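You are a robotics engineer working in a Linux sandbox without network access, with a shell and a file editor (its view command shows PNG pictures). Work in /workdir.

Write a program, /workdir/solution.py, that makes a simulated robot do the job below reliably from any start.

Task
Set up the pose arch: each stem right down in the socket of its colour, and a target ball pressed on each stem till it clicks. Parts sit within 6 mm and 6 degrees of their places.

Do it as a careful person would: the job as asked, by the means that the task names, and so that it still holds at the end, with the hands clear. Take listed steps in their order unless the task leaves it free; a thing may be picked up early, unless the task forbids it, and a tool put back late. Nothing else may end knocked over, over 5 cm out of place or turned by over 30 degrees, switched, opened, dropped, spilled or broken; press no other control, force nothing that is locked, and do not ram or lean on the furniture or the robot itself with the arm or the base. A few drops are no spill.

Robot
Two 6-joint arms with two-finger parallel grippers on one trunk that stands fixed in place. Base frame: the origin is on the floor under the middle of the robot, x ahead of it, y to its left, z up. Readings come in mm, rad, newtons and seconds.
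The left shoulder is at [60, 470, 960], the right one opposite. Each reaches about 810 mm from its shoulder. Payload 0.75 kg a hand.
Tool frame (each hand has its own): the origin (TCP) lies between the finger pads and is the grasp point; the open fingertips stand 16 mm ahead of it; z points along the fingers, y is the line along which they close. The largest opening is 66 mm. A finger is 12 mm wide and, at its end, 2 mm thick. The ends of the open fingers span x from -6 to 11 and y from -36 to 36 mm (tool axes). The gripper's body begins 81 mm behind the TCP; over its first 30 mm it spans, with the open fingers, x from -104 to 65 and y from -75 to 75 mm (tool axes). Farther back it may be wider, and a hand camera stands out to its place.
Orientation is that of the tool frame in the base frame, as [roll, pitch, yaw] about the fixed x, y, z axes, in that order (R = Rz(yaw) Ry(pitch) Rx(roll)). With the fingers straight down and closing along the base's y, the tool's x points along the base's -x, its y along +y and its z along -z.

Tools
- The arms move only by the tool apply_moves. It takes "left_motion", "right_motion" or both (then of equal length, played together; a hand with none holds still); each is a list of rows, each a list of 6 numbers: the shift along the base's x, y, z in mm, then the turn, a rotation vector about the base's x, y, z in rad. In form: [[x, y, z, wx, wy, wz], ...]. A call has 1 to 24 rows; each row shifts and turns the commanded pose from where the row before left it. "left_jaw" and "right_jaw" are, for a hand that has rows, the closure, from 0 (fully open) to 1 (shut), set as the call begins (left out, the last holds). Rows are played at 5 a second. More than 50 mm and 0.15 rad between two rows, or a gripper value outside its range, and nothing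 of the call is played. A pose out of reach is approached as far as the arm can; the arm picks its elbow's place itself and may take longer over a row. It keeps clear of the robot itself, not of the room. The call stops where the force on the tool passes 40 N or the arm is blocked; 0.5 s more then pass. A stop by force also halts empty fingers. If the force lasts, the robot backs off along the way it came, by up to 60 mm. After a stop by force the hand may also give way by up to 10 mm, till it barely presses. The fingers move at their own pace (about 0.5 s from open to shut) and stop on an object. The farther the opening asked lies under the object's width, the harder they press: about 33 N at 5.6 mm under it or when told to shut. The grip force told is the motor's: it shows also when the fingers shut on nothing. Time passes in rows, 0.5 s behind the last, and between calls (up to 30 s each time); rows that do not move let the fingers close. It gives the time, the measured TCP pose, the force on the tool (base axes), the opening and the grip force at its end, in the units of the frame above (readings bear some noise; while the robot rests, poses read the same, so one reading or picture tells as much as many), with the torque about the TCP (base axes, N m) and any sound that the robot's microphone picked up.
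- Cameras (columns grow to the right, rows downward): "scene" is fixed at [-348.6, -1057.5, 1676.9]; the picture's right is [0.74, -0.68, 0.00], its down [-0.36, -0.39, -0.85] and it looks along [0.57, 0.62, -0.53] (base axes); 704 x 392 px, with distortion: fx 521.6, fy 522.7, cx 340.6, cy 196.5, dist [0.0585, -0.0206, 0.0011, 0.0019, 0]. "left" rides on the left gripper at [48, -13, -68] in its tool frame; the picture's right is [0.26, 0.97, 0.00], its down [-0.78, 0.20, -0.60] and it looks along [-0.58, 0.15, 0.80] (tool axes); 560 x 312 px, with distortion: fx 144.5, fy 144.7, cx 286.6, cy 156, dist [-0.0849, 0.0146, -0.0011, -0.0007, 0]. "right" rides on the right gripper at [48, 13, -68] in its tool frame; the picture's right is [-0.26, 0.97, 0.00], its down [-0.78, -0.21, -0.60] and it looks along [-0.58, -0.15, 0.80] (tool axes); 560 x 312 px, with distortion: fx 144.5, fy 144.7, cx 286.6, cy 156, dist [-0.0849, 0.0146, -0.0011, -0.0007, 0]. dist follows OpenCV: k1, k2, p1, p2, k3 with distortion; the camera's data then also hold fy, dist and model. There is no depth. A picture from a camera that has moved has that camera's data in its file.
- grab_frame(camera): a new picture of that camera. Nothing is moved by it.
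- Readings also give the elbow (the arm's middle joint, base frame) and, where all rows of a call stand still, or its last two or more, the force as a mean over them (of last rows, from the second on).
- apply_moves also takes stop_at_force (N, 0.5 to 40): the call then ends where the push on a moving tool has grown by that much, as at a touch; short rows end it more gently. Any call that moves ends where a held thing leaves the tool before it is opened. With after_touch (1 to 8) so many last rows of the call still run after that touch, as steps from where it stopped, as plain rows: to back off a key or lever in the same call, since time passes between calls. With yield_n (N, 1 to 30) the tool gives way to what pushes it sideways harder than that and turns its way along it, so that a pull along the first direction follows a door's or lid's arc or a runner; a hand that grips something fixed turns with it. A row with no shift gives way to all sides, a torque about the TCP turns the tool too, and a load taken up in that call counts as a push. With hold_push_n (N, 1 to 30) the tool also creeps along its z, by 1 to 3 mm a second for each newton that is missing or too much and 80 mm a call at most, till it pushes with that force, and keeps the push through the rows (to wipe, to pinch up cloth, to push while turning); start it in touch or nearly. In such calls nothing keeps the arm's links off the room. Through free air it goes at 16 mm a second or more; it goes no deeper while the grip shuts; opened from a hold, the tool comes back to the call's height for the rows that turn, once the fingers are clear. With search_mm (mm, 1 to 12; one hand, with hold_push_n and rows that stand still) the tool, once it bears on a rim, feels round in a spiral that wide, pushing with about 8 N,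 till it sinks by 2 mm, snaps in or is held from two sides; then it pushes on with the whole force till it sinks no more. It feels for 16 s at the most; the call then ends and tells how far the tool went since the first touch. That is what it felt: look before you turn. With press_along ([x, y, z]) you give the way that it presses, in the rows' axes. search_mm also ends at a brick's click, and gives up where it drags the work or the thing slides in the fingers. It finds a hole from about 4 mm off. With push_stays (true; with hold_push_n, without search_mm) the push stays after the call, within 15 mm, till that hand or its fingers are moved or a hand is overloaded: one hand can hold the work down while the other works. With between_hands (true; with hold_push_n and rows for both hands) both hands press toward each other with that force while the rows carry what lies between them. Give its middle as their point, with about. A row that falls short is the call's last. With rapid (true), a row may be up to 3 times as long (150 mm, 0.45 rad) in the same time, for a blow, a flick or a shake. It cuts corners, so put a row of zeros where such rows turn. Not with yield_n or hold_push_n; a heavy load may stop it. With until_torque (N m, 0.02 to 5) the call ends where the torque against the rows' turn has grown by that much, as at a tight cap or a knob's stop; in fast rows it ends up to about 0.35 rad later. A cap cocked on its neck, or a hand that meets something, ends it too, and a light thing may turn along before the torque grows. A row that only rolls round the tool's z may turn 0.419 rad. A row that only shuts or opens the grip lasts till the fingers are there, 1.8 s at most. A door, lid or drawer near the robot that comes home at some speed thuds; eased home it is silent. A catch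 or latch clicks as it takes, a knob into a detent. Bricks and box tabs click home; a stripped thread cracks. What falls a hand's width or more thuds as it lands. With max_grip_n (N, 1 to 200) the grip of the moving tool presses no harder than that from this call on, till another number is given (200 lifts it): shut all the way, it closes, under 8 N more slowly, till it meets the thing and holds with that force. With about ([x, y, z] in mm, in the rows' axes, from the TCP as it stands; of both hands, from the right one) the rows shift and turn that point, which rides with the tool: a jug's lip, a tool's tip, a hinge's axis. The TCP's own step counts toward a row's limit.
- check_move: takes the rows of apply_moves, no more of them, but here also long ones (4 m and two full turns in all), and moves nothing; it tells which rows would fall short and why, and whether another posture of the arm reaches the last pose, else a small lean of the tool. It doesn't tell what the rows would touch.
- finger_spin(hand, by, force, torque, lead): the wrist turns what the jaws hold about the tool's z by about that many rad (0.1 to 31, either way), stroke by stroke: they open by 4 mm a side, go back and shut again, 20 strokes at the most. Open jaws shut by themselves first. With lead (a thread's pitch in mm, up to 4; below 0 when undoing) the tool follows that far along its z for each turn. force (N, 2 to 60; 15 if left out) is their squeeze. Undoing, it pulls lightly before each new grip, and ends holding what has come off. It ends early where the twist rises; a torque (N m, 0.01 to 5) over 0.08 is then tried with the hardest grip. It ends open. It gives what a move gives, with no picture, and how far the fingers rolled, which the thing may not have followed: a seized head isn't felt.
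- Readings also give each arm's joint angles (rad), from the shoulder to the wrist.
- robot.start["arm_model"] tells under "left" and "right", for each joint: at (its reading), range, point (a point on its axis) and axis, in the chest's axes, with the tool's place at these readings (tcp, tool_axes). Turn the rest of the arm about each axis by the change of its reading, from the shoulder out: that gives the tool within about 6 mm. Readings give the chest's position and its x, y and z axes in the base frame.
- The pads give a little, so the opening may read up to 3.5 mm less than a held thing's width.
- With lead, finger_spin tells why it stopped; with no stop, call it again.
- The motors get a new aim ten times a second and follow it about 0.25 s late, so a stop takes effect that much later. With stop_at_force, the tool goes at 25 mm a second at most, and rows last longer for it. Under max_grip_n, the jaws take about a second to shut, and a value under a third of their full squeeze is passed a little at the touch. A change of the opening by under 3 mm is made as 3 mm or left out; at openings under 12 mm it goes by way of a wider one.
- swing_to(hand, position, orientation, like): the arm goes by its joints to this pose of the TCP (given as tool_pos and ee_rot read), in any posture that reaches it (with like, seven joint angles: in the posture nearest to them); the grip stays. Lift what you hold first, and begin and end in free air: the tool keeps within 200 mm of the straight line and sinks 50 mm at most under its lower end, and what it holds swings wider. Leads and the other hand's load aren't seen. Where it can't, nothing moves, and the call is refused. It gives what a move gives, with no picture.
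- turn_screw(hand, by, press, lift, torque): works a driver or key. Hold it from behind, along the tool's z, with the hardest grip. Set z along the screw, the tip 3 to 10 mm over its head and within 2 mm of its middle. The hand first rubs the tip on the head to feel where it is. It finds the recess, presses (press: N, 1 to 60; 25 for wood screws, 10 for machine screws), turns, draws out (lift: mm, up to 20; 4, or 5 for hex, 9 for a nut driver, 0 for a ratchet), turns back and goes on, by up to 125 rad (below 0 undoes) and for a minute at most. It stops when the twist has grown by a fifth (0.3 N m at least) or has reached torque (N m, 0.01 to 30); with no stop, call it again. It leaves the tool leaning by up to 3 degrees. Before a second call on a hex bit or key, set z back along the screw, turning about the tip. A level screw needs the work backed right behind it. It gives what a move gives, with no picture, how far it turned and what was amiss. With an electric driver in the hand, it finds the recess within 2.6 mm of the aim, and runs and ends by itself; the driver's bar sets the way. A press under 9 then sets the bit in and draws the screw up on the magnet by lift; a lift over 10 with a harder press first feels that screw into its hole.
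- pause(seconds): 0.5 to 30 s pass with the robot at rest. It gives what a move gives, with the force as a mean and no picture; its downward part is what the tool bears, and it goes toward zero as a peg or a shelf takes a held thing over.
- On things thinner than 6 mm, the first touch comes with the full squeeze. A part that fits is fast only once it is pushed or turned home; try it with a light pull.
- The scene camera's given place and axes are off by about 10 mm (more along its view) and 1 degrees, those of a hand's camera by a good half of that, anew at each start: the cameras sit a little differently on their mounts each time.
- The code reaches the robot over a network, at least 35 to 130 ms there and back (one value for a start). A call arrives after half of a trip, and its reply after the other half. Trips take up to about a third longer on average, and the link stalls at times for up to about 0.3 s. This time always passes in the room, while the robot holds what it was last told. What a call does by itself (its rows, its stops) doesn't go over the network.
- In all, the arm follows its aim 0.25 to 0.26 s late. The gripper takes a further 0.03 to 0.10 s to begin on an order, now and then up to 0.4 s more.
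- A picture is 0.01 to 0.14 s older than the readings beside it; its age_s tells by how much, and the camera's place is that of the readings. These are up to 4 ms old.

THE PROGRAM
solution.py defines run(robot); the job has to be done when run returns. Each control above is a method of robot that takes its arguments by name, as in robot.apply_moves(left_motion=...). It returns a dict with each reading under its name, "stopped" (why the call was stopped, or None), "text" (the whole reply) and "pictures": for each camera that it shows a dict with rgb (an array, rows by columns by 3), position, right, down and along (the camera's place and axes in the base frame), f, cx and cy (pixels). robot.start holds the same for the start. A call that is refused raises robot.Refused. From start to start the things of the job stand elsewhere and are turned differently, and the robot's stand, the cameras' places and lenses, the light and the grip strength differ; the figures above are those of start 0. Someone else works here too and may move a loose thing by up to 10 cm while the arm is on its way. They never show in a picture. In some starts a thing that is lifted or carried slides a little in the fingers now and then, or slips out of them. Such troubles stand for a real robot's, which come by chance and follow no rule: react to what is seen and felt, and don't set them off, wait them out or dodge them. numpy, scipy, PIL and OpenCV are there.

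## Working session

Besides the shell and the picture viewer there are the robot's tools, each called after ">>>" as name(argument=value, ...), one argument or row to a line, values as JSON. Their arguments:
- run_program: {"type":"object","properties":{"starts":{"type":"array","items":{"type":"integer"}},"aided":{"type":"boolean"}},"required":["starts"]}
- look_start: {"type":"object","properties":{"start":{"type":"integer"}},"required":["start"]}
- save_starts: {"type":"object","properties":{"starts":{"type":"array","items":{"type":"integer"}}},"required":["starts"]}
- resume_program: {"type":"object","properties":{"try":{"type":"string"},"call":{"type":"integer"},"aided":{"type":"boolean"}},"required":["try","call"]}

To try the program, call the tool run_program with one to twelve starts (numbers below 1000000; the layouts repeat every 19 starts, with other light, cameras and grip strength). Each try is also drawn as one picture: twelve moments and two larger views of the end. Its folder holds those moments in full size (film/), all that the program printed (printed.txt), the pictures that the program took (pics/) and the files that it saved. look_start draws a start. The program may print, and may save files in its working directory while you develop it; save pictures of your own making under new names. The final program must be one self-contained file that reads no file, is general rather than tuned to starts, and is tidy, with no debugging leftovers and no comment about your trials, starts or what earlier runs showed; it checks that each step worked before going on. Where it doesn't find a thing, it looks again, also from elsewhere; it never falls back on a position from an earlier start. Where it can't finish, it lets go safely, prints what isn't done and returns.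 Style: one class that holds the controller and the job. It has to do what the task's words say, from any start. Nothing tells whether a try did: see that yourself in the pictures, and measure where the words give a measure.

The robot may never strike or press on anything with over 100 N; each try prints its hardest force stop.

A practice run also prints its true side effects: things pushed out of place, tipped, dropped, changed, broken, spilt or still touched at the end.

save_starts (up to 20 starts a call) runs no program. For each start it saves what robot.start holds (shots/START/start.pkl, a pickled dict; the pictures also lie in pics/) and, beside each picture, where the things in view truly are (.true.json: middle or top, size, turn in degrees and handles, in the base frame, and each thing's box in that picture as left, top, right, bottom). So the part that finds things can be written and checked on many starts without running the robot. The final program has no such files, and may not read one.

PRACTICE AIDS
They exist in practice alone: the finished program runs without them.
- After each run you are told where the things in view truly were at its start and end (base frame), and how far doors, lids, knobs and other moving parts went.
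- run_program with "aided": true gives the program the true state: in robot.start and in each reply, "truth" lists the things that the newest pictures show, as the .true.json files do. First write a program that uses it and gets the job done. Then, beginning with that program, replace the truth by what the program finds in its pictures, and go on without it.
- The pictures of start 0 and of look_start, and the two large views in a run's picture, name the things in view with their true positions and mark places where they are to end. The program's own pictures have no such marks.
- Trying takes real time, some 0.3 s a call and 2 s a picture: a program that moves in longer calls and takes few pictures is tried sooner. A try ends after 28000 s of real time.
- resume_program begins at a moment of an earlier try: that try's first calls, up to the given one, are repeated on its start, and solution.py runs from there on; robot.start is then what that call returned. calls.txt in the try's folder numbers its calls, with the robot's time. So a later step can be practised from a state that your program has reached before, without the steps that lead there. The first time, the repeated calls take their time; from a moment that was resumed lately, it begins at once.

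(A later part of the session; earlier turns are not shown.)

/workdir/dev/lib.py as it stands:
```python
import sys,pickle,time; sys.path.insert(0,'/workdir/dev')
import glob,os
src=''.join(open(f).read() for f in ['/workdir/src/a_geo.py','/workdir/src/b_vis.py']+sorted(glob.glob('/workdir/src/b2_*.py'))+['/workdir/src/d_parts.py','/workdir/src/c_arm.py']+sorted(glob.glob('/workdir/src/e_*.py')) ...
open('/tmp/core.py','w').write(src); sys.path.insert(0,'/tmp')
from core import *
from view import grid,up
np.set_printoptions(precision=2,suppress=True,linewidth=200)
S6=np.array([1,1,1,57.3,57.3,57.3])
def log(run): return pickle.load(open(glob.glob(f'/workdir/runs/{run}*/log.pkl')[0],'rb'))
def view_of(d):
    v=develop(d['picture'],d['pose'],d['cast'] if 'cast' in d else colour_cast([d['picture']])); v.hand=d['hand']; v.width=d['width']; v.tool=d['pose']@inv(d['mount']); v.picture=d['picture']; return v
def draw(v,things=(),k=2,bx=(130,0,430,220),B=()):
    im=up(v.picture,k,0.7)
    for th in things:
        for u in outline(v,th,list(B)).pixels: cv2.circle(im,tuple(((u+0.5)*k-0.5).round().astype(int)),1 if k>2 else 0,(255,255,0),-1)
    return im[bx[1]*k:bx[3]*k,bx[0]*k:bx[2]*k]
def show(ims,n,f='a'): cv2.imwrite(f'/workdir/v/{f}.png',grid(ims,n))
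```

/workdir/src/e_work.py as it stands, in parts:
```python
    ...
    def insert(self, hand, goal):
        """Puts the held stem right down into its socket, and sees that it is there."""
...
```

```bash
cd /workdir; ls runs | tail; cat runs/019_start5/printed.txt | cut -c1-170 | head -330
```

```text
012_start7
013_start7
014_start13
015_start18
016_start5
017_start7
018_start18
019_start0
019_start13
019_start5
leaflet [160. -50.   0.   0.   0.   8.] 1.0727363
leaflet [160. -50.   0.   0.   0.   8.] 4.8748064
plate [-135. -280.    0.    0.    0.    0.] 0.13819087 None
  noticed [ -57.58 -272.38   17.  ] 0.9027737975120544
plate [-140. -280.    0.    0.    0.    0.] 0.3715797 (np.float64(67.0), np.float64(0.9436619718309859), array([-140.61, -280.79,    5.54,   -0.02,   -0.24,   -0.06]))
  noticed [-252.34 -292.17   17.  ] 0.911595344543457
  noticed [-219.12 -244.32   17.  ] 0.8980730175971985
  noticed [-135.28 -280.69   17.  ] 0.8473761677742004
plate [-135. -280.    0.    0.    0.    0.] 0.27570447 None
plate [-140. -280.    0.    0.    0.    0.] 0.42371258 (np.float64(73.0), np.float64(0.9733333333333334), array([-141.1 , -278.26,    4.32,   -0.31,   -0.25,   -0.11]))
  noticed [-221.99  -94.52   17.  ] 0.8556628227233887
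plate [ -80. -215.    0.    0.    0.   -4.] 0.013316009 None
plate [-140. -280.    0.    0.    0.   -0.] 0.41603312 (np.float64(69.0), np.float64(0.9583333333333334), array([-139.85, -283.43,    4.92,    0.13,   -0.11,   -0.05]))
t 72.3 real 74 calls 45 table 743.7 arch [504.32  29.62 743.75   0.     0.     0.12] rack-arch [-140.18  289.83    0.      0.      0.     -0.04]
left off [ 0.54 -0.28 -0.13 -1.37  2.02 -2.14] mount [ 45.45 -14.03 -73.72] [-0.13  0.06 -0.07 -0.12  0.5  -0.04] n 8 chi [1.2 1.  1.  0.3 0.9 0.3 1.4 0.7] bias [-0.5  1.
right off [ 1.55 -0.19 -0.16 -3.02  0.77  3.12] mount [ 40.74  12.81 -68.36] [-0.11  0.12  0.4  -0.14 -0.03  0.05] n 10 chi [1.  1.5 0.8 1.5 0.8 0.9 1.  1.1 2.1 1.9] bias
take green stem left [  58.35    0.     41.95   -0.   -123.01   -0.  ] [-1.08  0.41  2.39  1.85  0.83 -2.7 ] 45
  change [ 0.57 -1.4   1.48 -0.1  -0.36 -0.34]
  width 11.0 26.1
  grip 0.83 [-0.17  0.06  0.01 -0.17 -0.41  0.29] | 0.83 [-0.29  0.18  0.72 -0.28 -0.25  0.26] 
  grip 0.75 [-0.03 -0.04  0.01 -0.01 -0.07 -0.  ] | 0.72 [10.7  -0.16  6.3   0.04  1.39 -0.3 ] 
  arch (np.float64(87.0), np.float64(0.93), array([-0.8 , -0.91,  1.37, -0.23, -0.3 ,  0.14]))
   push 2 [ 1.44  0.85 24.41] 4.3
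   push 2 [ 1.13  1.01 12.49] 3.1
   push 2 [1.37 0.76 1.05] 3.4
   push 2 [ 1.36  0.67 -0.34] 4.6
   push 2 [ 1.48  0.56 -0.33] 5.1
   push 6 [ 1.45  0.44 -0.51] 8.4
   push 10 [ 1.62  0.22 -0.58] 12.7
  HOME 0 [ 1.62  0.22 -0.58] -1.6377781774419062 75
  seated [34.  8.] [41. 11.] [ 0.06 -0.26 -0.92  0.28 -0.01  0.21]
take yellow stem left [  49.67    0.     52.67   -0.   -135.01   -0.  ] [ 0.26  0.36  2.25 -0.9   1.    2.57] 78
  change [ 1.32  0.26 -0.25 -0.01  0.14  0.37]
  width 10.8 26.1
  grip 0.89 [-0.11 -0.11  0.03 -0.49 -0.11  0.43] | 0.89 [-2.94  0.03 -0.54 -0.09  3.63  0.09] 
  grip 0.83 [-0.01 -0.08  0.01 -0.08  0.04  0.04] | 0.79 [-0.38 -0.04  0.01  0.    0.57 -0.01] 
  arch (np.float64(140.0), np.float64(0.91), array([-0.57,  3.59,  0.79,  0.48,  0.49, -0.09]))
   push 2 [ 1.46 -0.57 23.6 ] 3.9
   push 2 [ 1.66  0.04 12.72] 5.0
   push 2 [ 1.65 -0.05  1.4 ] 5.1
   push 2 [ 1.57  0.18 -0.13] 6.0
   push 2 [ 1.85  0.04 -1.11] 7.1
   push 6 [ 2.02  0.31 -1.37] 13.2
   push 10 [ 2.33  0.75 -1.77] 16.1
  HOME 0 [ 2.33  0.75 -1.77] -2.4161246642211838 102
  seated [41.  8.] [51. 12.] [-0.08 -0.28 -0.87  1.6  -0.85 -0.54]
take red stem left [  46.84    0.     49.84   -0.   -135.01   -0.  ] [-0.85  0.67  1.64  0.52  1.45 -2.59] 105
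  change [ 0.44 -0.46  0.02  0.24  0.15  0.03]
  width 10.8 26.3
  grip 0.72 [ 0.03  0.03 -0.01  0.47 -0.09 -0.46] | 0.89 [ 4.2  -0.04  3.38  0.04 -4.26 -0.09] 
  grip 0.72 [ 0.02  0.14 -0.02  0.15 -0.05 -0.06] | 0.79 [ 5.02  0.03  4.08 -0.05 -2.48  0.03] 
  arch (np.float64(106.0), np.float64(0.94), array([ 0.86,  0.87, -0.13,  0.19, -0.26, -0.16]))
   push 2 [-2.77 -1.12 21.65] 5.7
   push 2 [-1.05  0.25 12.55] 10.7
   push 2 [0.73 0.64 6.24] 13.1
   push 2 [1.04 0.77 6.15] 13.6
   push 6 [1.65 0.72 5.96] 18.3
   push 10 [2.62 0.79 5.46] 19.4
  HOME 0 [2.62 0.79 5.46] -2.7161053840093166 137
  seated [16. 12.] [22. 12.] [ 0.04  0.01  0.09  0.93  0.37 -0.13]
take purple stem left [  55.      0.     46.77   -0.   -123.01   -0.  ] [ 0.22  0.47  2.25 -1.09  1.11  2.72] 140
  change [ 0.14 -0.02 -0.03 -0.02  0.38  0.09]
  width 11.0 26.5
  grip 0.81 [-0.18  0.03  0.04 -0.32 -0.46  0.49] | 0.87 [-2.51  0.11  0.37 -0.15  2.68  0.2 ] 
lay purple stem left 0.5 [-215.    105.      0.      0.      0.     90.01] 0.22067943090547906 0.22067943090547906 148
  grip 0.79 [-0.    0.16 -0.04  0.02 -0.01 -0.04] | 0.79 [ 0.68  0.01 -1.74  0.08 -1.27 -0.07] 
take purple stem right [  55.      0.     46.77   -0.   -123.01   -0.  ] [1.09 0.91 1.27 0.59 0.48 2.21] 157
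  locate [34.  3.] [36.  9.]
  change [-2.83  0.22 -1.25  0.57 -0.63 -0.82]
  width 10.8 26.2
  grip 0.78 [-0.07  0.34  0.07 -0.26 -0.21  0.47] | 0.86 [ 1.09  0.11  3.07 -0.14 -1.14  0.11] 
  grip 0.70 [-0.03  0.14  0.03  0.02 -0.03 -0.  ] | 0.76 [ 0.26 -0.03  2.24  0.11  0.13 -0.15] 
  arch None
   push 2 [-1.26  0.3  23.63] 5.8
   push 2 [-1.06  0.06 10.35] 6.2
   push 2 [0.42 0.14 3.78] 15.1
   push 2 [0.54 0.36 3.82] 14.7
   push 6 [0.6  0.47 3.68] 19.0
   push 10 [0.48 0.98 3.28] 25.1
  HOME 0 [0.48 0.98 3.28] -0.35001376986365007 183
  seated [16.  6.] [22. 10.] [-0.03 -0.16  2.1   1.59 -0.2  -0.15]
take blue stem left [  58.35    0.     48.95   -0.   -123.01   -0.  ] [ 0.08  0.44  2.28 -1.21  1.05  2.7 ] 186
  change [ 0.35 -0.04  0.1   0.09  0.3   0.11]
  width 11.0 26.4
  grip 0.71 [-0.07 -0.04  0.02 -0.23 -0.12  0.35] | 0.96 [-2.46  0.11  0.12 -0.11  1.81  0.14] 
lay blue stem left 0.5 [-215.    105.      0.      0.      0.     90.01] 0.22081641887488437 0.22081641887488437 197
  grip 0.80 [-0.17  0.2  -0.01  0.01 -0.6   0.01] | 0.80 [ 0.97  0.18 -0.33 -0.13 -2.26  0.08] 
take blue stem right [  58.35    0.     48.95   -0.   -123.01   -0.  ] [1.09 0.93 1.24 0.56 0.5  2.25] 205
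  locate [41. 12.] [42. 16.]
  change [-1.14 -0.83  0.45  0.05 -1.22 -0.18]
  width 10.8 26.1
  grip 0.66 [-0.05  0.36  0.07 -0.48 -0.2   0.77] | 0.85 [ 0.58  0.03  2.55 -0.04 -4.39 -0.03] 
  grip 0.66 [-0.01  0.09  0.02 -0.02 -0.    0.04] | 0.71 [-3.27 -0.06 -0.49  0.11 -0.06 -0.18] 
  arch None
   push 2 [ 1.24  2.75 26.79] 11.9
   push 2 [ 1.83  2.99 26.72] 8.3
   push 6 [ 2.04  2.86 26.63] 13.7
   push 2 [ 2.23  1.44 26.95] 12.4
   push 2 [ 2.48  1.66 26.93] 9.3
   push 6 [ 2.45  1.82 26.83] 10.4
   push 2 [ 0.05  0.76 26.52] 12.4
   push 2 [ 1.88  2.21 26.5 ] 12.5
   push 6 [ 2.13  2.37 26.36] 9.6
   push 2 [ 1.76  1.05 26.61] 10.5
   push 2 [ 1.89  1.42 26.6 ] 11.1
   push 6 [ 2.35  1.44 26.55] 13.1
   push 2 [ 0.41  0.26 26.57] 12.8
   push 2 [ 1.17  0.78 26.62] 9.7
   push 6 [ 1.67  0.98 26.6 ] 14.7
   push 2 [ 1.3   0.4  26.86] 9.8
   push 2 [ 1.79  0.8  26.78] 9.7
   push 6 [ 2.26  1.24 26.57] 12.9
   push 2 [ 1.27  0.68 26.54] 11.5
   push 2 [ 1.83  1.5  26.76] 11.4
   push 6 [ 2.23  1.73 26.71] 11.6
   push 2 [ 1.78  0.12 26.64] 12.2
   push 2 [ 2.65  0.95 26.6 ] 12.1
   push 6 [ 3.04  1.39 26.59] 12.9
   push 2 [ 1.73  0.08 26.75] 11.5
   push 2 [ 2.65  1.8  26.74] 12.2
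   push 6 [ 2.88  1.6  26.64] 11.6
   push 2 [ 0.7   1.37 26.35] 12.9
   push 2 [ 1.13  1.81 26.42] 11.8
   push 6 [ 1.84  1.88 26.32] 13.5
   push 2 [ 1.57 -0.41 26.47] 12.2
   push 2 [ 2.66  0.41 26.39] 11.6
   push 6 [ 3.14  0.84 26.26] 13.5
   push 2 [ 1.06  0.11 26.41] 13.1
   push 2 [ 1.64  0.59 26.47] 12.2
   push 6 [ 2.12  1.06 26.33] 12.1
   push 2 [ 1.55  1.4  26.35] 12.0
   push 2 [ 2.61  1.87 26.53] 12.1
   push 6 [ 2.87  1.49 26.49] 8.9
   push 2 [ 1.51 -0.05 26.68] 10.5
   push 2 [ 2.15  0.45 26.6 ] 8.7
   push 6 [ 2.42  0.65 26.42] 15.3
lay blue stem right 0.5 [-135.      0.      0.      0.      0.     90.01] 0.3 0.3 324
  grip 0.66 [ 0.   -0.02 -0.    0.19  0.08 -0.3 ] | 0.80 [-3.68 -0.15 -1.75  0.22  0.51 -0.26] 
take blue stem right [  58.35    0.     48.95   -0.   -123.01   -0.  ] [0.84 0.8  1.5  0.85 0.5  1.74] 334
  locate [53. 10.] [77. 15.]
  change [-1.2  -0.27  1.54  0.78 -1.51 -0.09]
  width 11.0 26.1
   #347 text: stopped in row 5 (right hand): the held thing left the tool; the commanded pose is now the measured one
the right arm stopped in row 5 (right hand): the held thing left the tool; the commanded pose is now the measured one
  lost blue stem [-136.6    52.3    47.77]
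  found blue stem [(array([167.,   9.]), array([191.,  15.])), (array([169.,  11.]), array([193.,  17.])), (array([166.,   8.]), array([191.,  18.])), (array([166.,   8.]
take blue stem left [ 25.     0.    13.    -0.   -90.01  -0.  ] [-0.96  0.84  1.29  0.07  0.98  0.61] 356
  locate [40.  4.] [40.  4.]
  change [-0.45  1.26 -0.57  0.07 -0.33 -0.16]
  width 11.0 26.0
  grip 0.92 [-0.03 -0.03 -0.01  0.02  0.17  0.07] | 1.00 [-0.09 -0.    0.39  0.01  1.58  0.04] 
lay blue stem left 0.5 [-175.   35.    0.   -0.   -0.   30.] 0.3 0.3 368
  grip 0.88 [ 0.12 -0.04  0.04  0.02  0.02  0.11] | 0.92 [-0.09  0.    0.5   0.    1.69  0.04] 
take blue stem left [ 25.     0.    13.    -0.   -90.01  -0.  ] [-0.94  0.75  1.46  0.02  0.9   1.73] 374
  locate [36.  4.] [42.  4.]
  change [-0.04  0.31  0.4   0.2   1.12  0.8 ]
  width 10.8 26.4
  grip 0.80 [-0.18 -0.08 -0.02 -0.   -0.08  0.06] | 0.88 [-0.7  -0.01  1.02 -0.01  1.8   0.12] 
lay blue stem left 0.5 [-175.   35.    0.   -0.   -0.   30.] 0.3 0.3 382
  grip 0.83 [-0.04 -0.07  0.01 -0.01 -0.02  0.14] | 0.88 [-0.49  0.    0.94  0.02  2.18  0.1 ] 
take blue stem left [ 25.     0.    13.    -0.   -90.01  -0.  ] [-0.94  0.75  1.47  0.03  0.89  1.73] 389
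  locate [38.  5.] [41.  5.]
  change [ 0.95 -0.82  0.14  0.36  0.84 -1.16]
  width 10.8 26.5
  grip 0.64 [-0.26 -0.17 -0.02  0.   -0.07  0.02] | 0.85 [-1.44 -0.02  1.94 -0.01  2.98  0.13] 
lay blue stem left 0.5 [-175.   35.    0.   -0.   -0.   30.] 0.3 0.3 397
  grip 0.83 [-0.09 -0.09  0.01 -0.   -0.15  0.15] | 0.96 [-0.97 -0.02  1.31 -0.    2.37  0.15] 
take blue stem left [ 25.     0.    13.    -0.   -90.01  -0.  ] [-0.94  0.75  1.46  0.02  0.89  1.73] 403
  locate [40.  3.] [43.  4.]
  change [-0.36 -0.01  0.27  0.29  0.95 -0.14]
  width 10.8 25.6
  grip 0.59 [-0.09 -0.15  0.02 -0.01 -0.12  0.03] | 1.00 [-1.29  0.02  1.93 -0.01  3.33  0.1 ] 
lay blue stem left 0.5 [-175.   35.    0.   -0.   -0.   30.] 0.3 0.3 412
  grip 0.69 [-0.08 -0.09  0.01 -0.02 -0.12  0.16] | 0.88 [-0.51  0.04  1.07 -0.   -1.77  0.15] 
  examined [ -55.85 -272.92   12.12] tilt 73.0 yaw 125.0 3 36.5
  examined [-250.74 -293.86   14.11] tilt 73.0 yaw -12.0 3 14.0
  examined [-218.91 -246.27   13.27] tilt 71.0 yaw 87.0 3 28.7
  examined [-139.09 -279.74   29.45] tilt 3.0 yaw -5.0 3 0.0
  examined [-221.55  -95.82   12.87] tilt 73.0 yaw 163.0 3 41.0
take ball right [   3.      0.      6.5    -0.   -105.01   -0.  ] [1.05 0.65 1.65 0.01 0.78 1.34] 452
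  change [-0.48 -0.52 -0.05 -0.12  0.63  0.44]
  width 25.8 25.9
  grip 0.72 [ 0.08  0.22  0.24 -0.03 -0.01  0.2 ] | 0.68 [ -2.26  -0.35   3.03   0.88 -11.14  -3.28] 
  grip 0.72 [-0.05 -0.11  0.07  0.    0.01 -0.03] | 0.67 [-0.75  0.05 -1.6   0.1  -3.67 -0.33] 
  stem [ 1. 11.] [ 2. 14.] [-1.66  2.83 -3.43 -0.24 -0.09  0.34]
  stem [13. 19.] [20. 32.] [-1.88  2.26 -2.16  0.3  -0.24 -0.63]
  stem [20. 33.] [29. 55.] [-2.99  2.59 -1.64  0.06 -0.41 -0.37]
  stem [31. 37.] [48. 67.] [-1.88  2.32 -2.18  0.06 -1.04  0.03]
  grip 0.76 [ 0.04 -0.03  0.07 -0.05 -0.04  0.18] | 0.79 [-0.67 -0.05  0.92  0.11  1.38 -0.43] 
   push 2 [ 0.06 -0.21  2.08] 3.7
   push 2 [0.18 0.05 1.91] 6.1
   push 6 [0.89 0.34 1.66] 10.1
   push 10 [ 0.82 -0.54  1.18] 13.8
   push 14 [ 0.56 -0.74  1.34] 12.4
   #480 text: heard: snap
   push 18 [ 0.5  -0.91  0.11] 19.7
  HOME 0 [ 0.5  -0.91  0.11] -0.6335320645360688 480
take ball right [   3.      0.      6.5    -0.   -118.01   -0.  ] [0.41 0.71 1.56 0.27 0.98 1.25] 482
  change [ 0.78 -0.42 -1.01 -0.18 -0.58  0.33]
  width 25.8 25.9
  grip 0.47 [-0.1   0.08  0.06 -0.07 -0.04  0.15] | 0.71 [-1.44 -0.05 -0.11  0.48 -4.8  -0.87] SLID
  grip 0.81 [-0.02 -0.1   0.    0.15 -0.01 -0.23] | 0.87 [-0.01  0.06 -0.08 -1.58 -3.37  2.35] 
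  stem [13.  6.] [14. 10.] [-5.75 -3.96 -1.39  0.65 -0.18  0.91]
  stem [42. 14.] [45. 27.] [-4.96 -5.41  0.17  0.81 -1.39  1.94]
  stem [52. 23.] [65. 46.] [-4.91 -5.55  0.64  1.23 -1.24  1.99]
  stem [82. 34.] [99. 68.] [-4.91 -5.47  0.49  1.21 -1.11  1.96]
  grip 0.80 [-0.    0.06  0.02  0.15  0.05 -0.2 ] | 0.79 [-0.1   0.18  0.08 -2.6  -1.99  3.95] 
   push 2 [ 2.22 -4.16  9.66] 7.6
   push 2 [ 0.65 -0.75  9.77] 6.7
   push 2 [ 0.76 -1.17  9.88] 6.9
   push 2 [ 0.77 -1.26 10.07] 5.9
   push 2 [ 2.41 -3.32  9.8 ] 7.8
   push 2 [ 1.23 -2.19  9.86] 6.3
   push 2 [ 1.22 -2.39  9.94] 7.9
   push 2 [ 1.05 -0.92  9.95] 8.0
   push 2 [1.39 0.71 9.95] 7.2
   push 2 [ 1.91 -2.92  9.67] 5.3
   push 2 [ 1.83 -2.84  9.9 ] 6.4
   push 2 [ 1.61 -1.64  9.9 ] 6.3
   push 2 [ 2.19 -4.64  9.89] 5.1
   push 2 [ 1.77 -4.    9.89] 4.9
lay ball right 0.5 [-175.    -70.      0.     -0.     -0.    120.01] 0.26162789035043305 0.26162789035043305 590
  grip 0.70 [ 0.01  0.05 -0.01 -0.21 -0.04  0.33] | 0.58 [-0.73  0.15  2.09 -0.09  7.06  0.44] 
  examined [-178.02  -66.13   12.57] tilt 75.0 yaw 120.0 3 32.7
take ball right [   3.      0.      6.5    -0.   -118.01   -0.  ] [0.9  0.75 1.48 0.34 0.82 1.74] 603
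  change [-0.33  0.14 -0.84 -0.15 -0.55  0.28]
  width 25.8 25.5
  grip 0.61 [-0.23  0.45 -0.01 -0.04 -0.04  0.15] | 0.68 [-2.09 -0.09  1.55  0.19 -6.21 -0.35] 
  grip 0.67 [-0.41 -0.06 -0.28 -0.05  0.02  0.1 ] | 0.78 [ -1.43  -0.12   0.33   0.02 -12.83   0.04] 
  stem [8. 9.] [10. 13.] [-5.8  -4.82 -1.63 -0.05  0.28  0.54]
  stem [30. 16.] [36. 29.] [-4.62 -6.21  0.56  0.7  -1.45  1.59]
  stem [33. 29.] [54. 49.] [-4.41 -6.45  1.01  0.44 -1.29  1.46]
  stem [65. 37.] [86. 68.] [-4.61 -5.92  0.57  1.63 -0.74  1.96]
  grip 0.80 [-0.22 -0.03 -0.03 -0.16 -0.02  0.33] | 0.81 [ -1.21  -0.19   1.    -0.93 -12.19   1.87] 
   push 2 [ 0.43 -2.53  8.93] 6.9
   push 2 [ 0.57 -0.24  8.78] 8.1
   push 2 [-0.22 -0.31  8.69] 6.9
   push 2 [-0.25 -2.41  8.69] 6.2
   push 2 [-0.26 -2.54  8.91] 6.3
   push 2 [ 1.37 -3.37  8.75] 6.3
   push 2 [ 0.88 -2.21  8.78] 6.1
   push 2 [ 1.1  -1.78  8.83] 6.9
   push 2 [ 1.14 -1.73  8.64] 6.7
   push 2 [ 1.42 -4.26  8.93] 6.2
   push 2 [ 1.29 -4.26  8.71] 5.7
   push 2 [ 0.81 -2.78  8.96] 6.0
   push 2 [ 0.65 -3.    8.81] 5.8
   push 2 [ 1.79 -3.64  8.79] 6.3
lay ball right 0.5 [-175.  -70.    0.   -0.    0.  -30.] 0.3 0.3 726
  grip 0.70 [ 0.03 -0.01  0.12  0.01 -0.05 -0.04] | 0.76 [-0.47 -0.18  0.82  0.54 -6.5  -0.85] 
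  examined [-170.84  -68.31   13.99] tilt 70.0 yaw -34.0 3 28.9
take ball left [   3.      0.      6.5    -0.   -130.01   -0.  ] [-1.13  0.83  1.35  0.23  0.61  2.47] 745
  change [-0.27 -1.75 -1.14  0.04 -0.81 -0.04]
  width 25.8 25.9
  grip 0.51 [-0.   -0.21  0.22 -0.12 -0.06  0.12] | 0.84 [-1.47  0.14  2.89 -0.23  3.95  0.28] SLID
  grip 0.81 [-0.03  0.13 -0.11 -0.06 -0.04  0.06] | 0.77 [ 1.13 -0.19 -2.32  2.31  9.99 -3.24] 
  stem [23.  5.] [24. 12.] [-0.48 -2.83 -0.14  1.45 -0.95 -0.6 ]
  stem [53. 16.] [54. 30.] [-1.01 -2.6  -0.16  1.42 -1.18 -1.2 ]
  stem [82. 26.] [87. 43.] [-1.6  -1.93  0.63  1.28 -1.33 -1.04]
  stem [120.  44.] [131.  58.] [-1.61 -1.96  0.5   1.2  -1.64 -1.42]
  grip 0.75 [ 0.14 -0.02 -0.17  0.15 -0.04 -0.2 ] | 0.78 [ 0.67 -0.19 -1.79  3.9  13.21 -5.45] 
   push 2 [-0.47  2.39  9.4 ] 10.9
   push 2 [-0.85  2.93  9.24] 10.3
   push 2 [-0.4   2.5   9.37] 11.9
   push 2 [-0.07  1.96  9.24] 10.6
   push 2 [0.14 2.98 9.1 ] 12.2
   push 2 [-0.48  3.2   9.03] 11.7
   push 2 [0.08 2.11 8.89] 10.7
   push 2 [0.84 1.89 9.31] 11.7
   push 2 [0.21 1.84 9.13] 11.8
   push 2 [-0.27  2.14  9.09] 12.0
   push 2 [-0.28  1.96  9.4 ] 11.2
   push 2 [-0.28  1.85  9.19] 11.2
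   push 2 [-0.31  1.81  9.17] 11.6
   push 2 [-0.4   1.54  9.33] 11.7
lay ball left 0.5 [-175.  -70.    0.   -0.    0.  -30.] 0.3 0.3 831
  grip 0.80 [-0.01  0.01  0.01  0.06 -0.07 -0.09] | 0.81 [ 0.57 -0.09  0.1  -0.85 -5.74  1.18] 
  examined [-174.21  -70.99   12.36] tilt 74.0 yaw -31.0 3 13.8
take ball left [   3.      0.      6.5    -0.   -118.01   -0.  ] [-1.13  0.91  1.16  0.15  0.86  2.53] 851
  change [-0.43 -0.51 -1.63  0.2  -0.71 -0.37]
  width 25.8 26.2
  grip 0.51 [-0.03 -0.15  0.13  0.05 -0.04 -0.1 ] | 0.78 [-0.5   0.14  2.07  0.03 -4.18 -0.05] SLID
  grip 0.82 [-0.01  0.1  -0.17 -0.05 -0.    0.07] | 0.74 [ 0.39 -0.09 -1.43  1.58 13.61 -2.49] 
  stem [21.  8.] [22. 12.] [ 0.42 -3.78 -1.38  0.89 -1.31 -1.15]
  stem [45. 22.] [46. 27.] [-0.58 -3.23 -0.44  0.85 -1.54 -1.8 ]
  stem [70. 34.] [81. 48.] [-1.56 -2.05  0.56  1.83 -1.08 -1.07]
  stem [113.  45.] [122.  66.] [-1.61 -1.94  0.77  1.69 -0.78 -1.19]
  grip 0.83 [ 0.09 -0.03 -0.22  0.06 -0.01 -0.07] | 0.86 [ 0.68 -0.12 -1.07  0.49 -1.08 -0.78] 
   push 2 [-0.47  3.58  9.48] 11.0
   push 2 [0.09 2.41 9.32] 11.8
   push 2 [0.16 2.25 9.38] 11.5
   push 2 [0.79 2.59 9.38] 11.7
   push 2 [0.72 1.65 9.26] 11.2
   push 2 [0.65 1.59 9.49] 11.5
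   push 2 [0.55 1.57 9.4 ] 11.5
   push 2 [-0.23  1.87  9.28] 12.0
   push 2 [0.19 1.15 9.53] 9.8
   push 2 [0.87 1.12 9.43] 10.9
   push 2 [0.63 2.22 9.38] 13.2
   push 2 [1.18 0.92 9.59] 11.2
   push 2 [0.1  2.16 9.39] 12.7
   push 2 [0.51 0.95 9.45] 11.4
lay ball left 0.5 [-175.  -70.    0.   -0.    0.  -30.] 0.3 0.3 959
  grip 0.75 [ 0.1  -0.08  0.07  0.07 -0.   -0.1 ] | 0.78 [ 0.2  -0.13  0.19 -0.41 -1.8   0.65] 
  examined [-172.82  -69.61   12.66] tilt 74.0 yaw -32.0 3 12.8
take ball left [   3.      0.      6.5    -0.   -118.01   -0.  ] [-1.12  0.9   1.17  0.13  0.84  2.56] 976
  change [-0.35 -0.56 -1.22  0.4  -0.63 -0.75]
  width 25.8 25.7
  grip 0.69 [-0.02 -0.07  0.19  0.05 -0.01 -0.1 ] | 0.84 [-0.69  0.13  1.16  0.2  -4.57 -0.36] 
  grip 0.73 [ 0.02  0.08  0.04 -0.03  0.    0.07] | 0.90 [-0.18  0.05  0.16  0.42 -6.69 -0.8 ] 
  stem [17.  3.] [18. 11.] [-0.21 -3.02 -0.4   0.81 -0.75 -1.24]
  stem [36. 15.] [39. 28.] [-0.94 -2.82  0.09  0.97 -1.17 -1.38]
  stem [63. 21.] [69. 43.] [-1.72 -1.85  1.17  1.75 -0.36 -1.31]
  stem [97. 28.] [105.  63.] [-1.78 -1.96  1.12  1.7  -0.78 -1.56]
  grip 0.82 [-0.03  0.01  0.08  0.1  -0.05 -0.22] | 0.84 [-0.19 -0.02  0.26  0.96 -0.7  -1.8 ] 
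   push 2 [-0.62  2.6   8.76] 12.3
   push 2 [-0.09 -0.29  2.92] 5.4
   push 2 [0.07 1.06 1.17] 10.1
   push 2 [-0.07  1.99  0.94] 10.4
   push 6 [0.97 0.39 0.66] 8.8
   push 10 [0.56 0.52 0.64] 17.4
   push 14 [0.49 0.5  0.43] 18.1
   #1010 text: heard: snap
   push 18 [ 0.37  0.53 -0.49] 22.6
  HOME 1 [ 0.37  0.53 -0.49] -0.4508984562519595 1010
take ball right [   3.      0.      6.5    -0.   -118.01   -0.  ] [ 0.19  0.82  1.69  0.89  1.42 -2.7 ] 1012
  change [-1.32 -1.85  0.55 -1.02  0.42  1.91]
  width 25.8 25.7
  grip 0.54 [ 0.61 -0.09  0.2  -0.06 -0.07  0.1 ] | 0.62 [ 1.1   0.11 -0.44 -2.76 -4.53  5.13] 
  grip 0.57 [ 0.12 -0.04  0.08  0.02 -0.01 -0.04] | 0.81 [ 0.35  0.16 -0.4  -0.59 -9.99  1.09] SLID
```

```bash
cd /workdir; cat runs/019_start5/printed.txt | cut -c1-170 | tail -n +330 | grep -v "push" | head -70; ls runs/019_start5 runs/019_start5/film; for s in 0 13; do echo == $s; grep -E "HOME|^lay|SLID|stopped|lost|can't|no |arch" runs/019_start$s/printed.txt | cut -c1-150; done
```

```text
  grip 0.57 [ 0.12 -0.04  0.08  0.02 -0.01 -0.04] | 0.81 [ 0.35  0.16 -0.4  -0.59 -9.99  1.09] SLID
  stem [ 9. 11.] [11. 13.] [ 0.03 -1.3  -2.48 -0.05  0.38 -1.14]
  stem [33. 18.] [39. 27.] [-0.51 -2.44 -2.16  0.95 -0.31  2.18]
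  stem [47. 31.] [63. 43.] [-0.21 -2.07 -2.12  0.49  0.8  -3.29]
  stem [63. 39.] [98. 63.] [-0.32 -2.15 -1.46  0.75  0.58 -3.28]
  grip 0.85 [ 0.06  0.03 -0.12 -0.18  0.12  0.23] | 0.82 [-0.13 -0.17  0.23 -1.23  5.03  1.38] 
lay ball right 0.5 [-175.    -70.      0.     -0.     -0.    150.01] 0.3 0.3 1104
  grip 0.82 [ 0.04  0.03  0.03  0.02  0.12 -0.01] | 0.83 [-0.15 -0.08  0.71 -0.74  6.06  0.68] 
  examined [-177.57  -64.42   12.49] tilt 72.0 yaw 152.0 3 41.7
take ball right [   3.      0.      6.5    -0.   -105.01   -0.  ] [ 1.01  0.83  1.3  -0.    1.03  1.51] 1120
  change [-0.12 -0.37 -0.34 -0.04 -0.03  0.15]
  width 25.8 26.3
  grip 0.36 [-0.07 -0.03  0.08 -0.02  0.05  0.09] | 0.78 [ -1.74  -0.13   3.33   0.44 -13.63  -1.42] SLID
  grip 0.71 [ 0.09  0.05 -0.05  0.02  0.06 -0.02] | 0.79 [  0.98   0.04  -0.56   0.76 -10.23  -1.86] 
  stem [14.  7.] [15. 10.] [ 1.9  -0.38 -1.71 -0.32  0.01  1.59]
  stem [37. 23.] [42. 29.] [ 1.62  0.8  -0.57 -0.41  0.47  2.03]
  stem [49. 29.] [61. 46.] [ 1.71 -0.67 -1.22  0.51  0.2   2.85]
  stem [82. 42.] [94. 64.] [ 1.77 -0.55 -1.05  0.16  0.29  2.83]
  grip 0.77 [ 0.08 -0.08 -0.15 -0.03  0.08  0.12] | 0.78 [  1.11   0.05  -0.58   1.22 -11.82  -2.78] 
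lay ball right 0.5 [-175.    -70.      0.     -0.     -0.    150.01] 0.3 0.3 1203
  grip 0.81 [-0.06 -0.03  0.04 -0.04 -0.01  0.08] | 0.75 [-0.19 -0.06  0.46  0.59 -4.03 -1.25] 
  examined [-177.56  -63.94   12.57] tilt 73.0 yaw 152.0 3 39.2
take ball right [   3.      0.      6.5    -0.   -105.01   -0.  ] [1.   0.83 1.29 0.01 1.04 1.49] 1217
  change [-0.37 -0.66 -0.12 -0.08 -0.17  0.31]
  width 25.8 26.0
  grip 0.69 [ 0.1   0.21  0.25 -0.02 -0.03  0.12] | 0.67 [ -2.64  -0.31   3.67   1.11 -11.79  -4.14] 
  grip 0.76 [-0.02  0.01  0.04 -0.06 -0.03  0.25] | 0.70 [ -0.54  -0.13   0.55   0.7  -11.43  -2.52] 
  stem [6. 9.] [ 7. 10.] [ 2.32  0.13 -1.15  0.22 -0.1   0.75]
  stem [13. 24.] [20. 30.] [ 2.23  0.42 -0.71 -0.2   0.58  2.46]
  stem [18. 32.] [31. 51.] [ 2.43 -0.46 -1.02 -0.44  0.96  1.37]
  stem [44. 43.] [61. 65.] [ 2.46 -0.76 -1.09 -0.88  0.44  2.74]
  grip 0.74 [-0.07 -0.01  0.08  0.    0.06  0.05] | 0.88 [-0.43 -0.02  0.71 -0.01  4.45 -0.09] 
lay ball right 0.5 [-175.  -70.    0.    0.    0.    0.] 0.3 0.3 1309
  grip 0.77 [-0.02 -0.11  0.05  0.05  0.05 -0.16] | 0.80 [ 0.24 -0.06 -0.14 -0.65  9.11  2.16] 
  examined [-173.68  -69.73   13.14] tilt 73.0 yaw -1.0 3 30.3
take ball right [   3.      0.      6.5    -0.   -105.01   -0.  ] [ 0.97  0.81  1.32  0.09  1.02 -2.2 ] 1325
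  change [ 0.14 -0.26  0.61  0.21 -0.   -0.78]
  width 25.8 25.7
  grip 0.68 [-0.04  0.17  0.07  0.01 -0.03  0.03] | 0.67 [ -1.44  -0.08   0.88   1.49 -30.27  -6.32] 
  grip 0.75 [-0.09  0.02 -0.01 -0.02  0.03  0.1 ] | 0.73 [-1.33 -0.04  1.5   0.38  0.73 -1.39] 
  stem [7. 8.] [ 8. 11.] [ 1.34  0.52 -0.92  0.21 -0.35  0.87]
  stem [17. 19.] [21. 31.] [ 2.03 -0.68 -1.14  0.26  0.33  1.4 ]
  stem [18. 30.] [28. 48.] [ 2.04 -0.53 -1.01 -0.53  0.14  2.09]
  stem [42. 37.] [56. 62.] [ 2.11 -0.62 -1.05 -0.92  0.08  3.02]
  grip 0.72 [-0.03 -0.01  0.05 -0.03  0.05  0.15] | 0.83 [-0.07 -0.09  0.29 -0.48  8.07  1.91] 
lay ball right 0.5 [-175.  -70.    0.    0.    0.    0.] 0.3 0.3 1416
  grip 0.81 [-0.01 -0.02  0.03  0.05  0.05 -0.17] | 0.80 [ 0.17  0.04 -0.03 -0.44  9.04  1.68] 
  examined [-171.12  -66.51   13.18] tilt 71.0 yaw -6.0 3 26.8
take ball right [   3.      0.      6.5    -0.   -105.01   -0.  ] [ 0.98  0.89  1.18  0.06  1.18 -2.12] 1432
  change [-0.35 -0.43  0.21 -0.01 -0.44  0.05]
  width 25.8 25.5
  grip 0.67 [ 0.16 -0.02  0.19  0.04  0.05 -0.18] | 0.64 [ -1.    -0.08   1.07   2.14 -34.77  -8.11] 
  grip 0.78 [ 0.15  0.03  0.18  0.07  0.08 -0.32] | 0.71 [-0.36  0.04  0.88  1.02 -8.44 -3.97] 
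  stem [ 4. 11.] [ 6. 13.] [ 1.37  0.34 -1.09 -0.14 -0.64  0.42]
  stem [19. 26.] [22. 33.] [ 1.45  0.24 -0.65 -0.17  0.57  0.99]
  stem [18. 36.] [29. 54.] [ 1.66 -0.55 -0.9  -0.7   0.4   1.52]
  stem [43. 44.] [57. 67.] [ 1.66 -0.63 -0.92 -0.88 -0.12  3.56]
  grip 0.73 [-0.01  0.05  0.14  0.11  0.15 -0.42] | 0.83 [ 0.05 -0.02  0.33 -0.23  8.98  1.21] 
lay ball right 0.5 [-175.  -70.    0.    0.    0.    0.] 0.3 0.3 1523
  grip 0.69 [-0.   -0.    0.1   0.09  0.08 -0.33] | 0.77 [-0.02  0.    0.36 -0.22  9.27  1.47] 
  examined [-173.61  -68.91   13.38] tilt 71.0 yaw -1.0 3 26.1
take ball left [   3.      0.      9.     -0.   -118.01   -0.  ] [-1.15  0.98  1.    0.18  1.06  1.98] 1537
  change [ 0.16 -0.91 -1.02  0.19 -0.85 -0.35]
  width 25.8 26.1
  grip 0.69 [-0.13  0.05  0.04 -0.05 -0.05  0.08] | 0.66 [-1.04  0.01  4.87 -1.45  0.2   2.74] 
  grip 0.65 [ 0.05  0.03  0.12 -0.05  0.04  0.09] | 0.80 [-0.38 -0.06  1.3  -0.26  6.03  0.46] 
  stem [17. 10.] [19. 12.] [ 0.06 -0.62  0.5   0.81  0.81  1.09]
  stem [28. 20.] [33. 25.] [ 1.24 -0.15 -0.29  0.9   1.02 -0.26]
  stem [51. 30.] [65. 44.] [-0.72 -0.52  0.9   0.66  0.94  1.41]
  stem [84. 38.] [104.  61.] [-0.44 -0.37  0.74  0.88  0.48  1.56]
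runs/019_start5:
calls.txt
film
film.png
log.pkl
pics
printed.txt
solution.py

runs/019_start5/film:
00_0s.png
01_57s.png
02_133s.png
03_210s.png
04_335s.png
05_509s.png
06_778s.png
07_958s.png
08_1184s.png
09_1462s.png
10_1993s.png
11_2304s.png
== 0
t 72.2 real 75 calls 45 table 741.4 arch [553.91 -24.87 741.37   0.     0.    -0.63] rack-arch [-139.54  290.29    0.      0.      0.      0.25]
  arch (np.float64(78.0), np.float64(0.98), array([ 0.08, -0.49,  1.33, -0.08, -0.2 ,  0.06]))
  HOME 0 [0.75 0.19 0.24] -0.7656655790900293 71
  arch (np.float64(79.0), np.float64(0.86), array([-0.43,  2.43,  0.15,  0.24,  0.2 , -0.03]))
  HOME 0 [ 0.92  0.66 -0.07] -0.9695030579941984 106
  arch None
  HOME 0 [ 1.82 -0.35  0.66] -1.7729542220853869 135
lay purple stem left 0.5 [-215.    -70.      0.     -0.      0.    -90.01] 0.20889990201184447 0.20889990201184447 150
  arch None
  HOME 0 [ 2.23 -2.11  1.74] -2.644174851359429 187
  arch None
  HOME 0 [ 3.53 -0.68  0.85] -3.5806313301872703 210
lay blue stem left 0.5 [-215.    -70.      0.     -0.      0.    -90.01] 0.20288075543661066 0.20288075543661066 224
  arch None
  HOME 1 [ 1.73 -3.81  0.28] -2.595844337185152 272
lay ball right 0.5 [-215.  -35.    0.   -0.    0.  -30.] 0.3 0.3 429
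  HOME 6 [ 0.62 -2.43 -0.07] -1.2947376292765165 523
  HOME 0 [0.21 0.47 0.45] -0.06368105675653342 558
  grip 0.55 [ 0.07  0.18  0.17  0.05 -0.03  0.  ] | 0.82 [-0.11 -0.16  1.57 -0.51  4.83  1.86] SLID
  HOME 0 [ 0.42 -3.11 -0.14] -1.3457334562523473 588
lay ball right 0.5 [-215.  -35.    0.   -0.    0.  -30.] 0.3 0.3 704
  HOME 0 [-0.71  2.57 -0.48] 1.4380238475662213 754
  grip 0.33 [ 0.01 -0.02  0.07  0.04  0.04 -0.14] | 0.70 [ -1.64   0.03   1.39   2.84 -18.51 -10.39] SLID
lay ball right 0.5 [-215.  -35.    0.   -0.    0.  -30.] 0.3 0.3 769
  grip 0.38 [ 0.06  0.06  0.22 -0.11 -0.09  0.13] | 0.88 [-1.49  0.09  2.87 -0.65  3.51  0.8 ] SLID
  HOME 12 [ 2.82 -1.7   0.56] -2.675234571121677 899
== 13
t 72.3 real 75 calls 45 table 740.4 arch [557.17  38.14 740.38   0.     0.     0.88] rack-arch [-140.59  288.8     0.      0.      0.     -0.07]
  arch (np.float64(76.0), np.float64(0.88), array([ 0.04,  0.17,  0.45,  0.1 , -0.37,  0.02]))
  HOME 0 [ 1.25 -0.62 -0.29] -1.1488390181409809 70
  arch (np.float64(86.0), np.float64(0.89), array([-0.38,  2.2 , -0.35,  0.38, -0.04, -0.18]))
  HOME 0 [1.56 1.25 1.65] -1.72536366511274 96
  arch (np.float64(66.0), np.float64(0.96), array([-2.95,  0.8 ,  0.88, -0.31, -0.15, -0.22]))
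  HOME 0 [ 1.88 -0.88 -0.78] -1.7421041741865368 127
lay purple stem left 0.5 [-135.   35.    0.    0.   -0.   30.] 0.18200966520526776 0.18200966520526776 142
  arch None
  HOME 0 [ 1.85  0.69 -0.69] -1.7180735649301806 182
lay blue stem left 0.5 [-175.   35.    0.   -0.    0.   30.] 0.2746805269583323 0.2746805269583323 198
  arch (np.float64(70.0), np.float64(0.91), array([-2.83,  1.07, -1.45, -0.03,  0.48,  0.02]))
  HOME 0 [ 2.38  0.49 -0.21] -2.295325380763838 231
  grip 0.29 [-0.06  0.11  0.01 -0.03 -0.04  0.08] | 0.63 [ -4.29  -0.31   9.93  -5.5  -21.66  -5.49] SLID
  grip 0.51 [ 0.09  0.14  0.07 -0.19  0.07  0.1 ] | 0.95 [ 1.85  1.01 -8.46  3.41 16.85  6.07] SLID
  HOME 0 [ 0.49 -0.12  0.19] -0.49853935489026313 296
  HOME 0 [ 0.12 -0.93 -0.37] -0.2549032372546739 325
  grip 0.47 [ 0.29 -0.13  0.2   0.05  0.01 -0.24] | 0.71 [ 1.25  0.01  0.65 -0.24  8.28  1.16] SLID
  HOME 1 [ 0.86 -3.51 -0.54] -1.4834039712683558 355
lay ball right 0.5 [-215.  -35.    0.   -0.   -0.  -30.] 0.3 0.3 444
  HOME 3 [ 0.44  1.96 -0.2 ] -0.14016576483634713 512
  HOME 1 [ 2.37 -2.21 -0.27] -2.0750809423552936 550
```

```bash
cd /workdir; cat > /tmp/q1.py <<'E'
import sys; sys.path.insert(0,'/workdir/dev')
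from lib import *
V,M=log('019_start5')
print(len(V),len(M))
for i,d in enumerate(V):
    if d['by'][0]=='press':
        print(i,d['call']); 
        for t in d['truth']: print(t)
        break
E
python /tmp/q1.py; ls dev; cat dev/view.py
```

```text
194 1449
78 464
{'name': 'yellow stem', 'centre': [492.0, 112.0, 842.0], 'size': [12.0, 12.0, 104.0], 'yaw': -90.0, 'tilt': 27, 'foot_top_z': [792.0, 892.0]}
{'name': 'green stem', 'centre': [510.0, 30.0, 868.0], 'size': [12.0, 12.0, 124.0], 'yaw': -90.0, 'tilt': 0, 'foot_top_z': [806.0, 930.0]}
{'name': 'blue stem', 'centre': [334.0, 66.0, 746.0], 'size': [12.0, 12.0, 104.0], 'yaw': 30.0, 'tilt': 90, 'foot_top_z': [740.0, 752.0]}
{'name': 'purple stem', 'centre': [510.0, -121.0, 799.0], 'size': [12.0, 12.0, 84.0], 'yaw': 0.0, 'tilt': 37, 'foot_top_z': [762.0, 836.0]}
{'name': 'target ball', 'centre': [471.0, 13.0, 998.0], 'size': [28.0, 28.0, 38.0], 'yaw': -166.0, 'tilt': 2, 'foot_top_z': [979.0, 1017.0]}
{'name': 'target ball', 'centre': [450.0, -240.0, 753.0], 'size': [28.0, 28.0, 38.0], 'yaw': 123.0, 'tilt': 75, 'foot_top_z': [734.0, 771.0]}
{'name': 'target ball', 'centre': [370.0, -250.0, 765.0], 'size': [28.0, 28.0, 38.0], 'yaw': 90.0, 'tilt': 0, 'foot_top_z': [746.0, 783.0]}
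{'name': 'target ball', 'centre': [290.0, -210.0, 753.0], 'size': [28.0, 28.0, 38.0], 'yaw': 88.0, 'tilt': 75, 'foot_top_z': [734.0, 771.0]}
{'name': 'target ball', 'centre': [262.0, -263.0, 752.0], 'size': [28.0, 28.0, 38.0], 'yaw': 94.0, 'tilt': 75, 'foot_top_z': [729.0, 776.0]}
{'name': 'leaflet', 'centre': [764.0, -8.0, 873.0], 'size': [420.0, 193.0, 265.0], 'yaw': -80.0, 'tilt': 0, 'foot_top_z': [740.0, 1005.0]}
__pycache__
base.py
cal1.py
cal2.py
cal3.py
devjob.py
e1.py
fing.py
fing2.py
kerr.py
kin.py
layouts.pkl
lib.py
plot.py
view.py
vis.py
import pickle,sys,numpy as np,cv2
def pics(path):
    L=pickle.load(open(path,'rb')); out=[]
    for tag,r,cmd in L[1:]:
        for c,p in r.get('pictures',{}).items(): out.append((tag,c,p))
    return out
def up(p,k=2,g=0.75,box=None):
    im=p['rgb'][...,::-1]
    if box: im=im[box[1]:box[3],box[0]:box[2]]
    im=cv2.resize(im,None,fx=k,fy=k,interpolation=cv2.INTER_CUBIC)
    return (255*(im/255.)**g).astype(np.uint8)
def grid(ims,n):
    H=max(i.shape[0] for i in ims);W=max(i.shape[1] for i in ims)
    ims=[cv2.copyMakeBorder(i,0,H-i.shape[0],0,W-i.shape[1],cv2.BORDER_CONSTANT) for i in ims]
    ims=list(ims)+[ims[0]*0]*(-len(ims)%n)
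    return np.vstack([np.hstack(ims[i:i+n]) for i in range(0,len(ims),n)])
```

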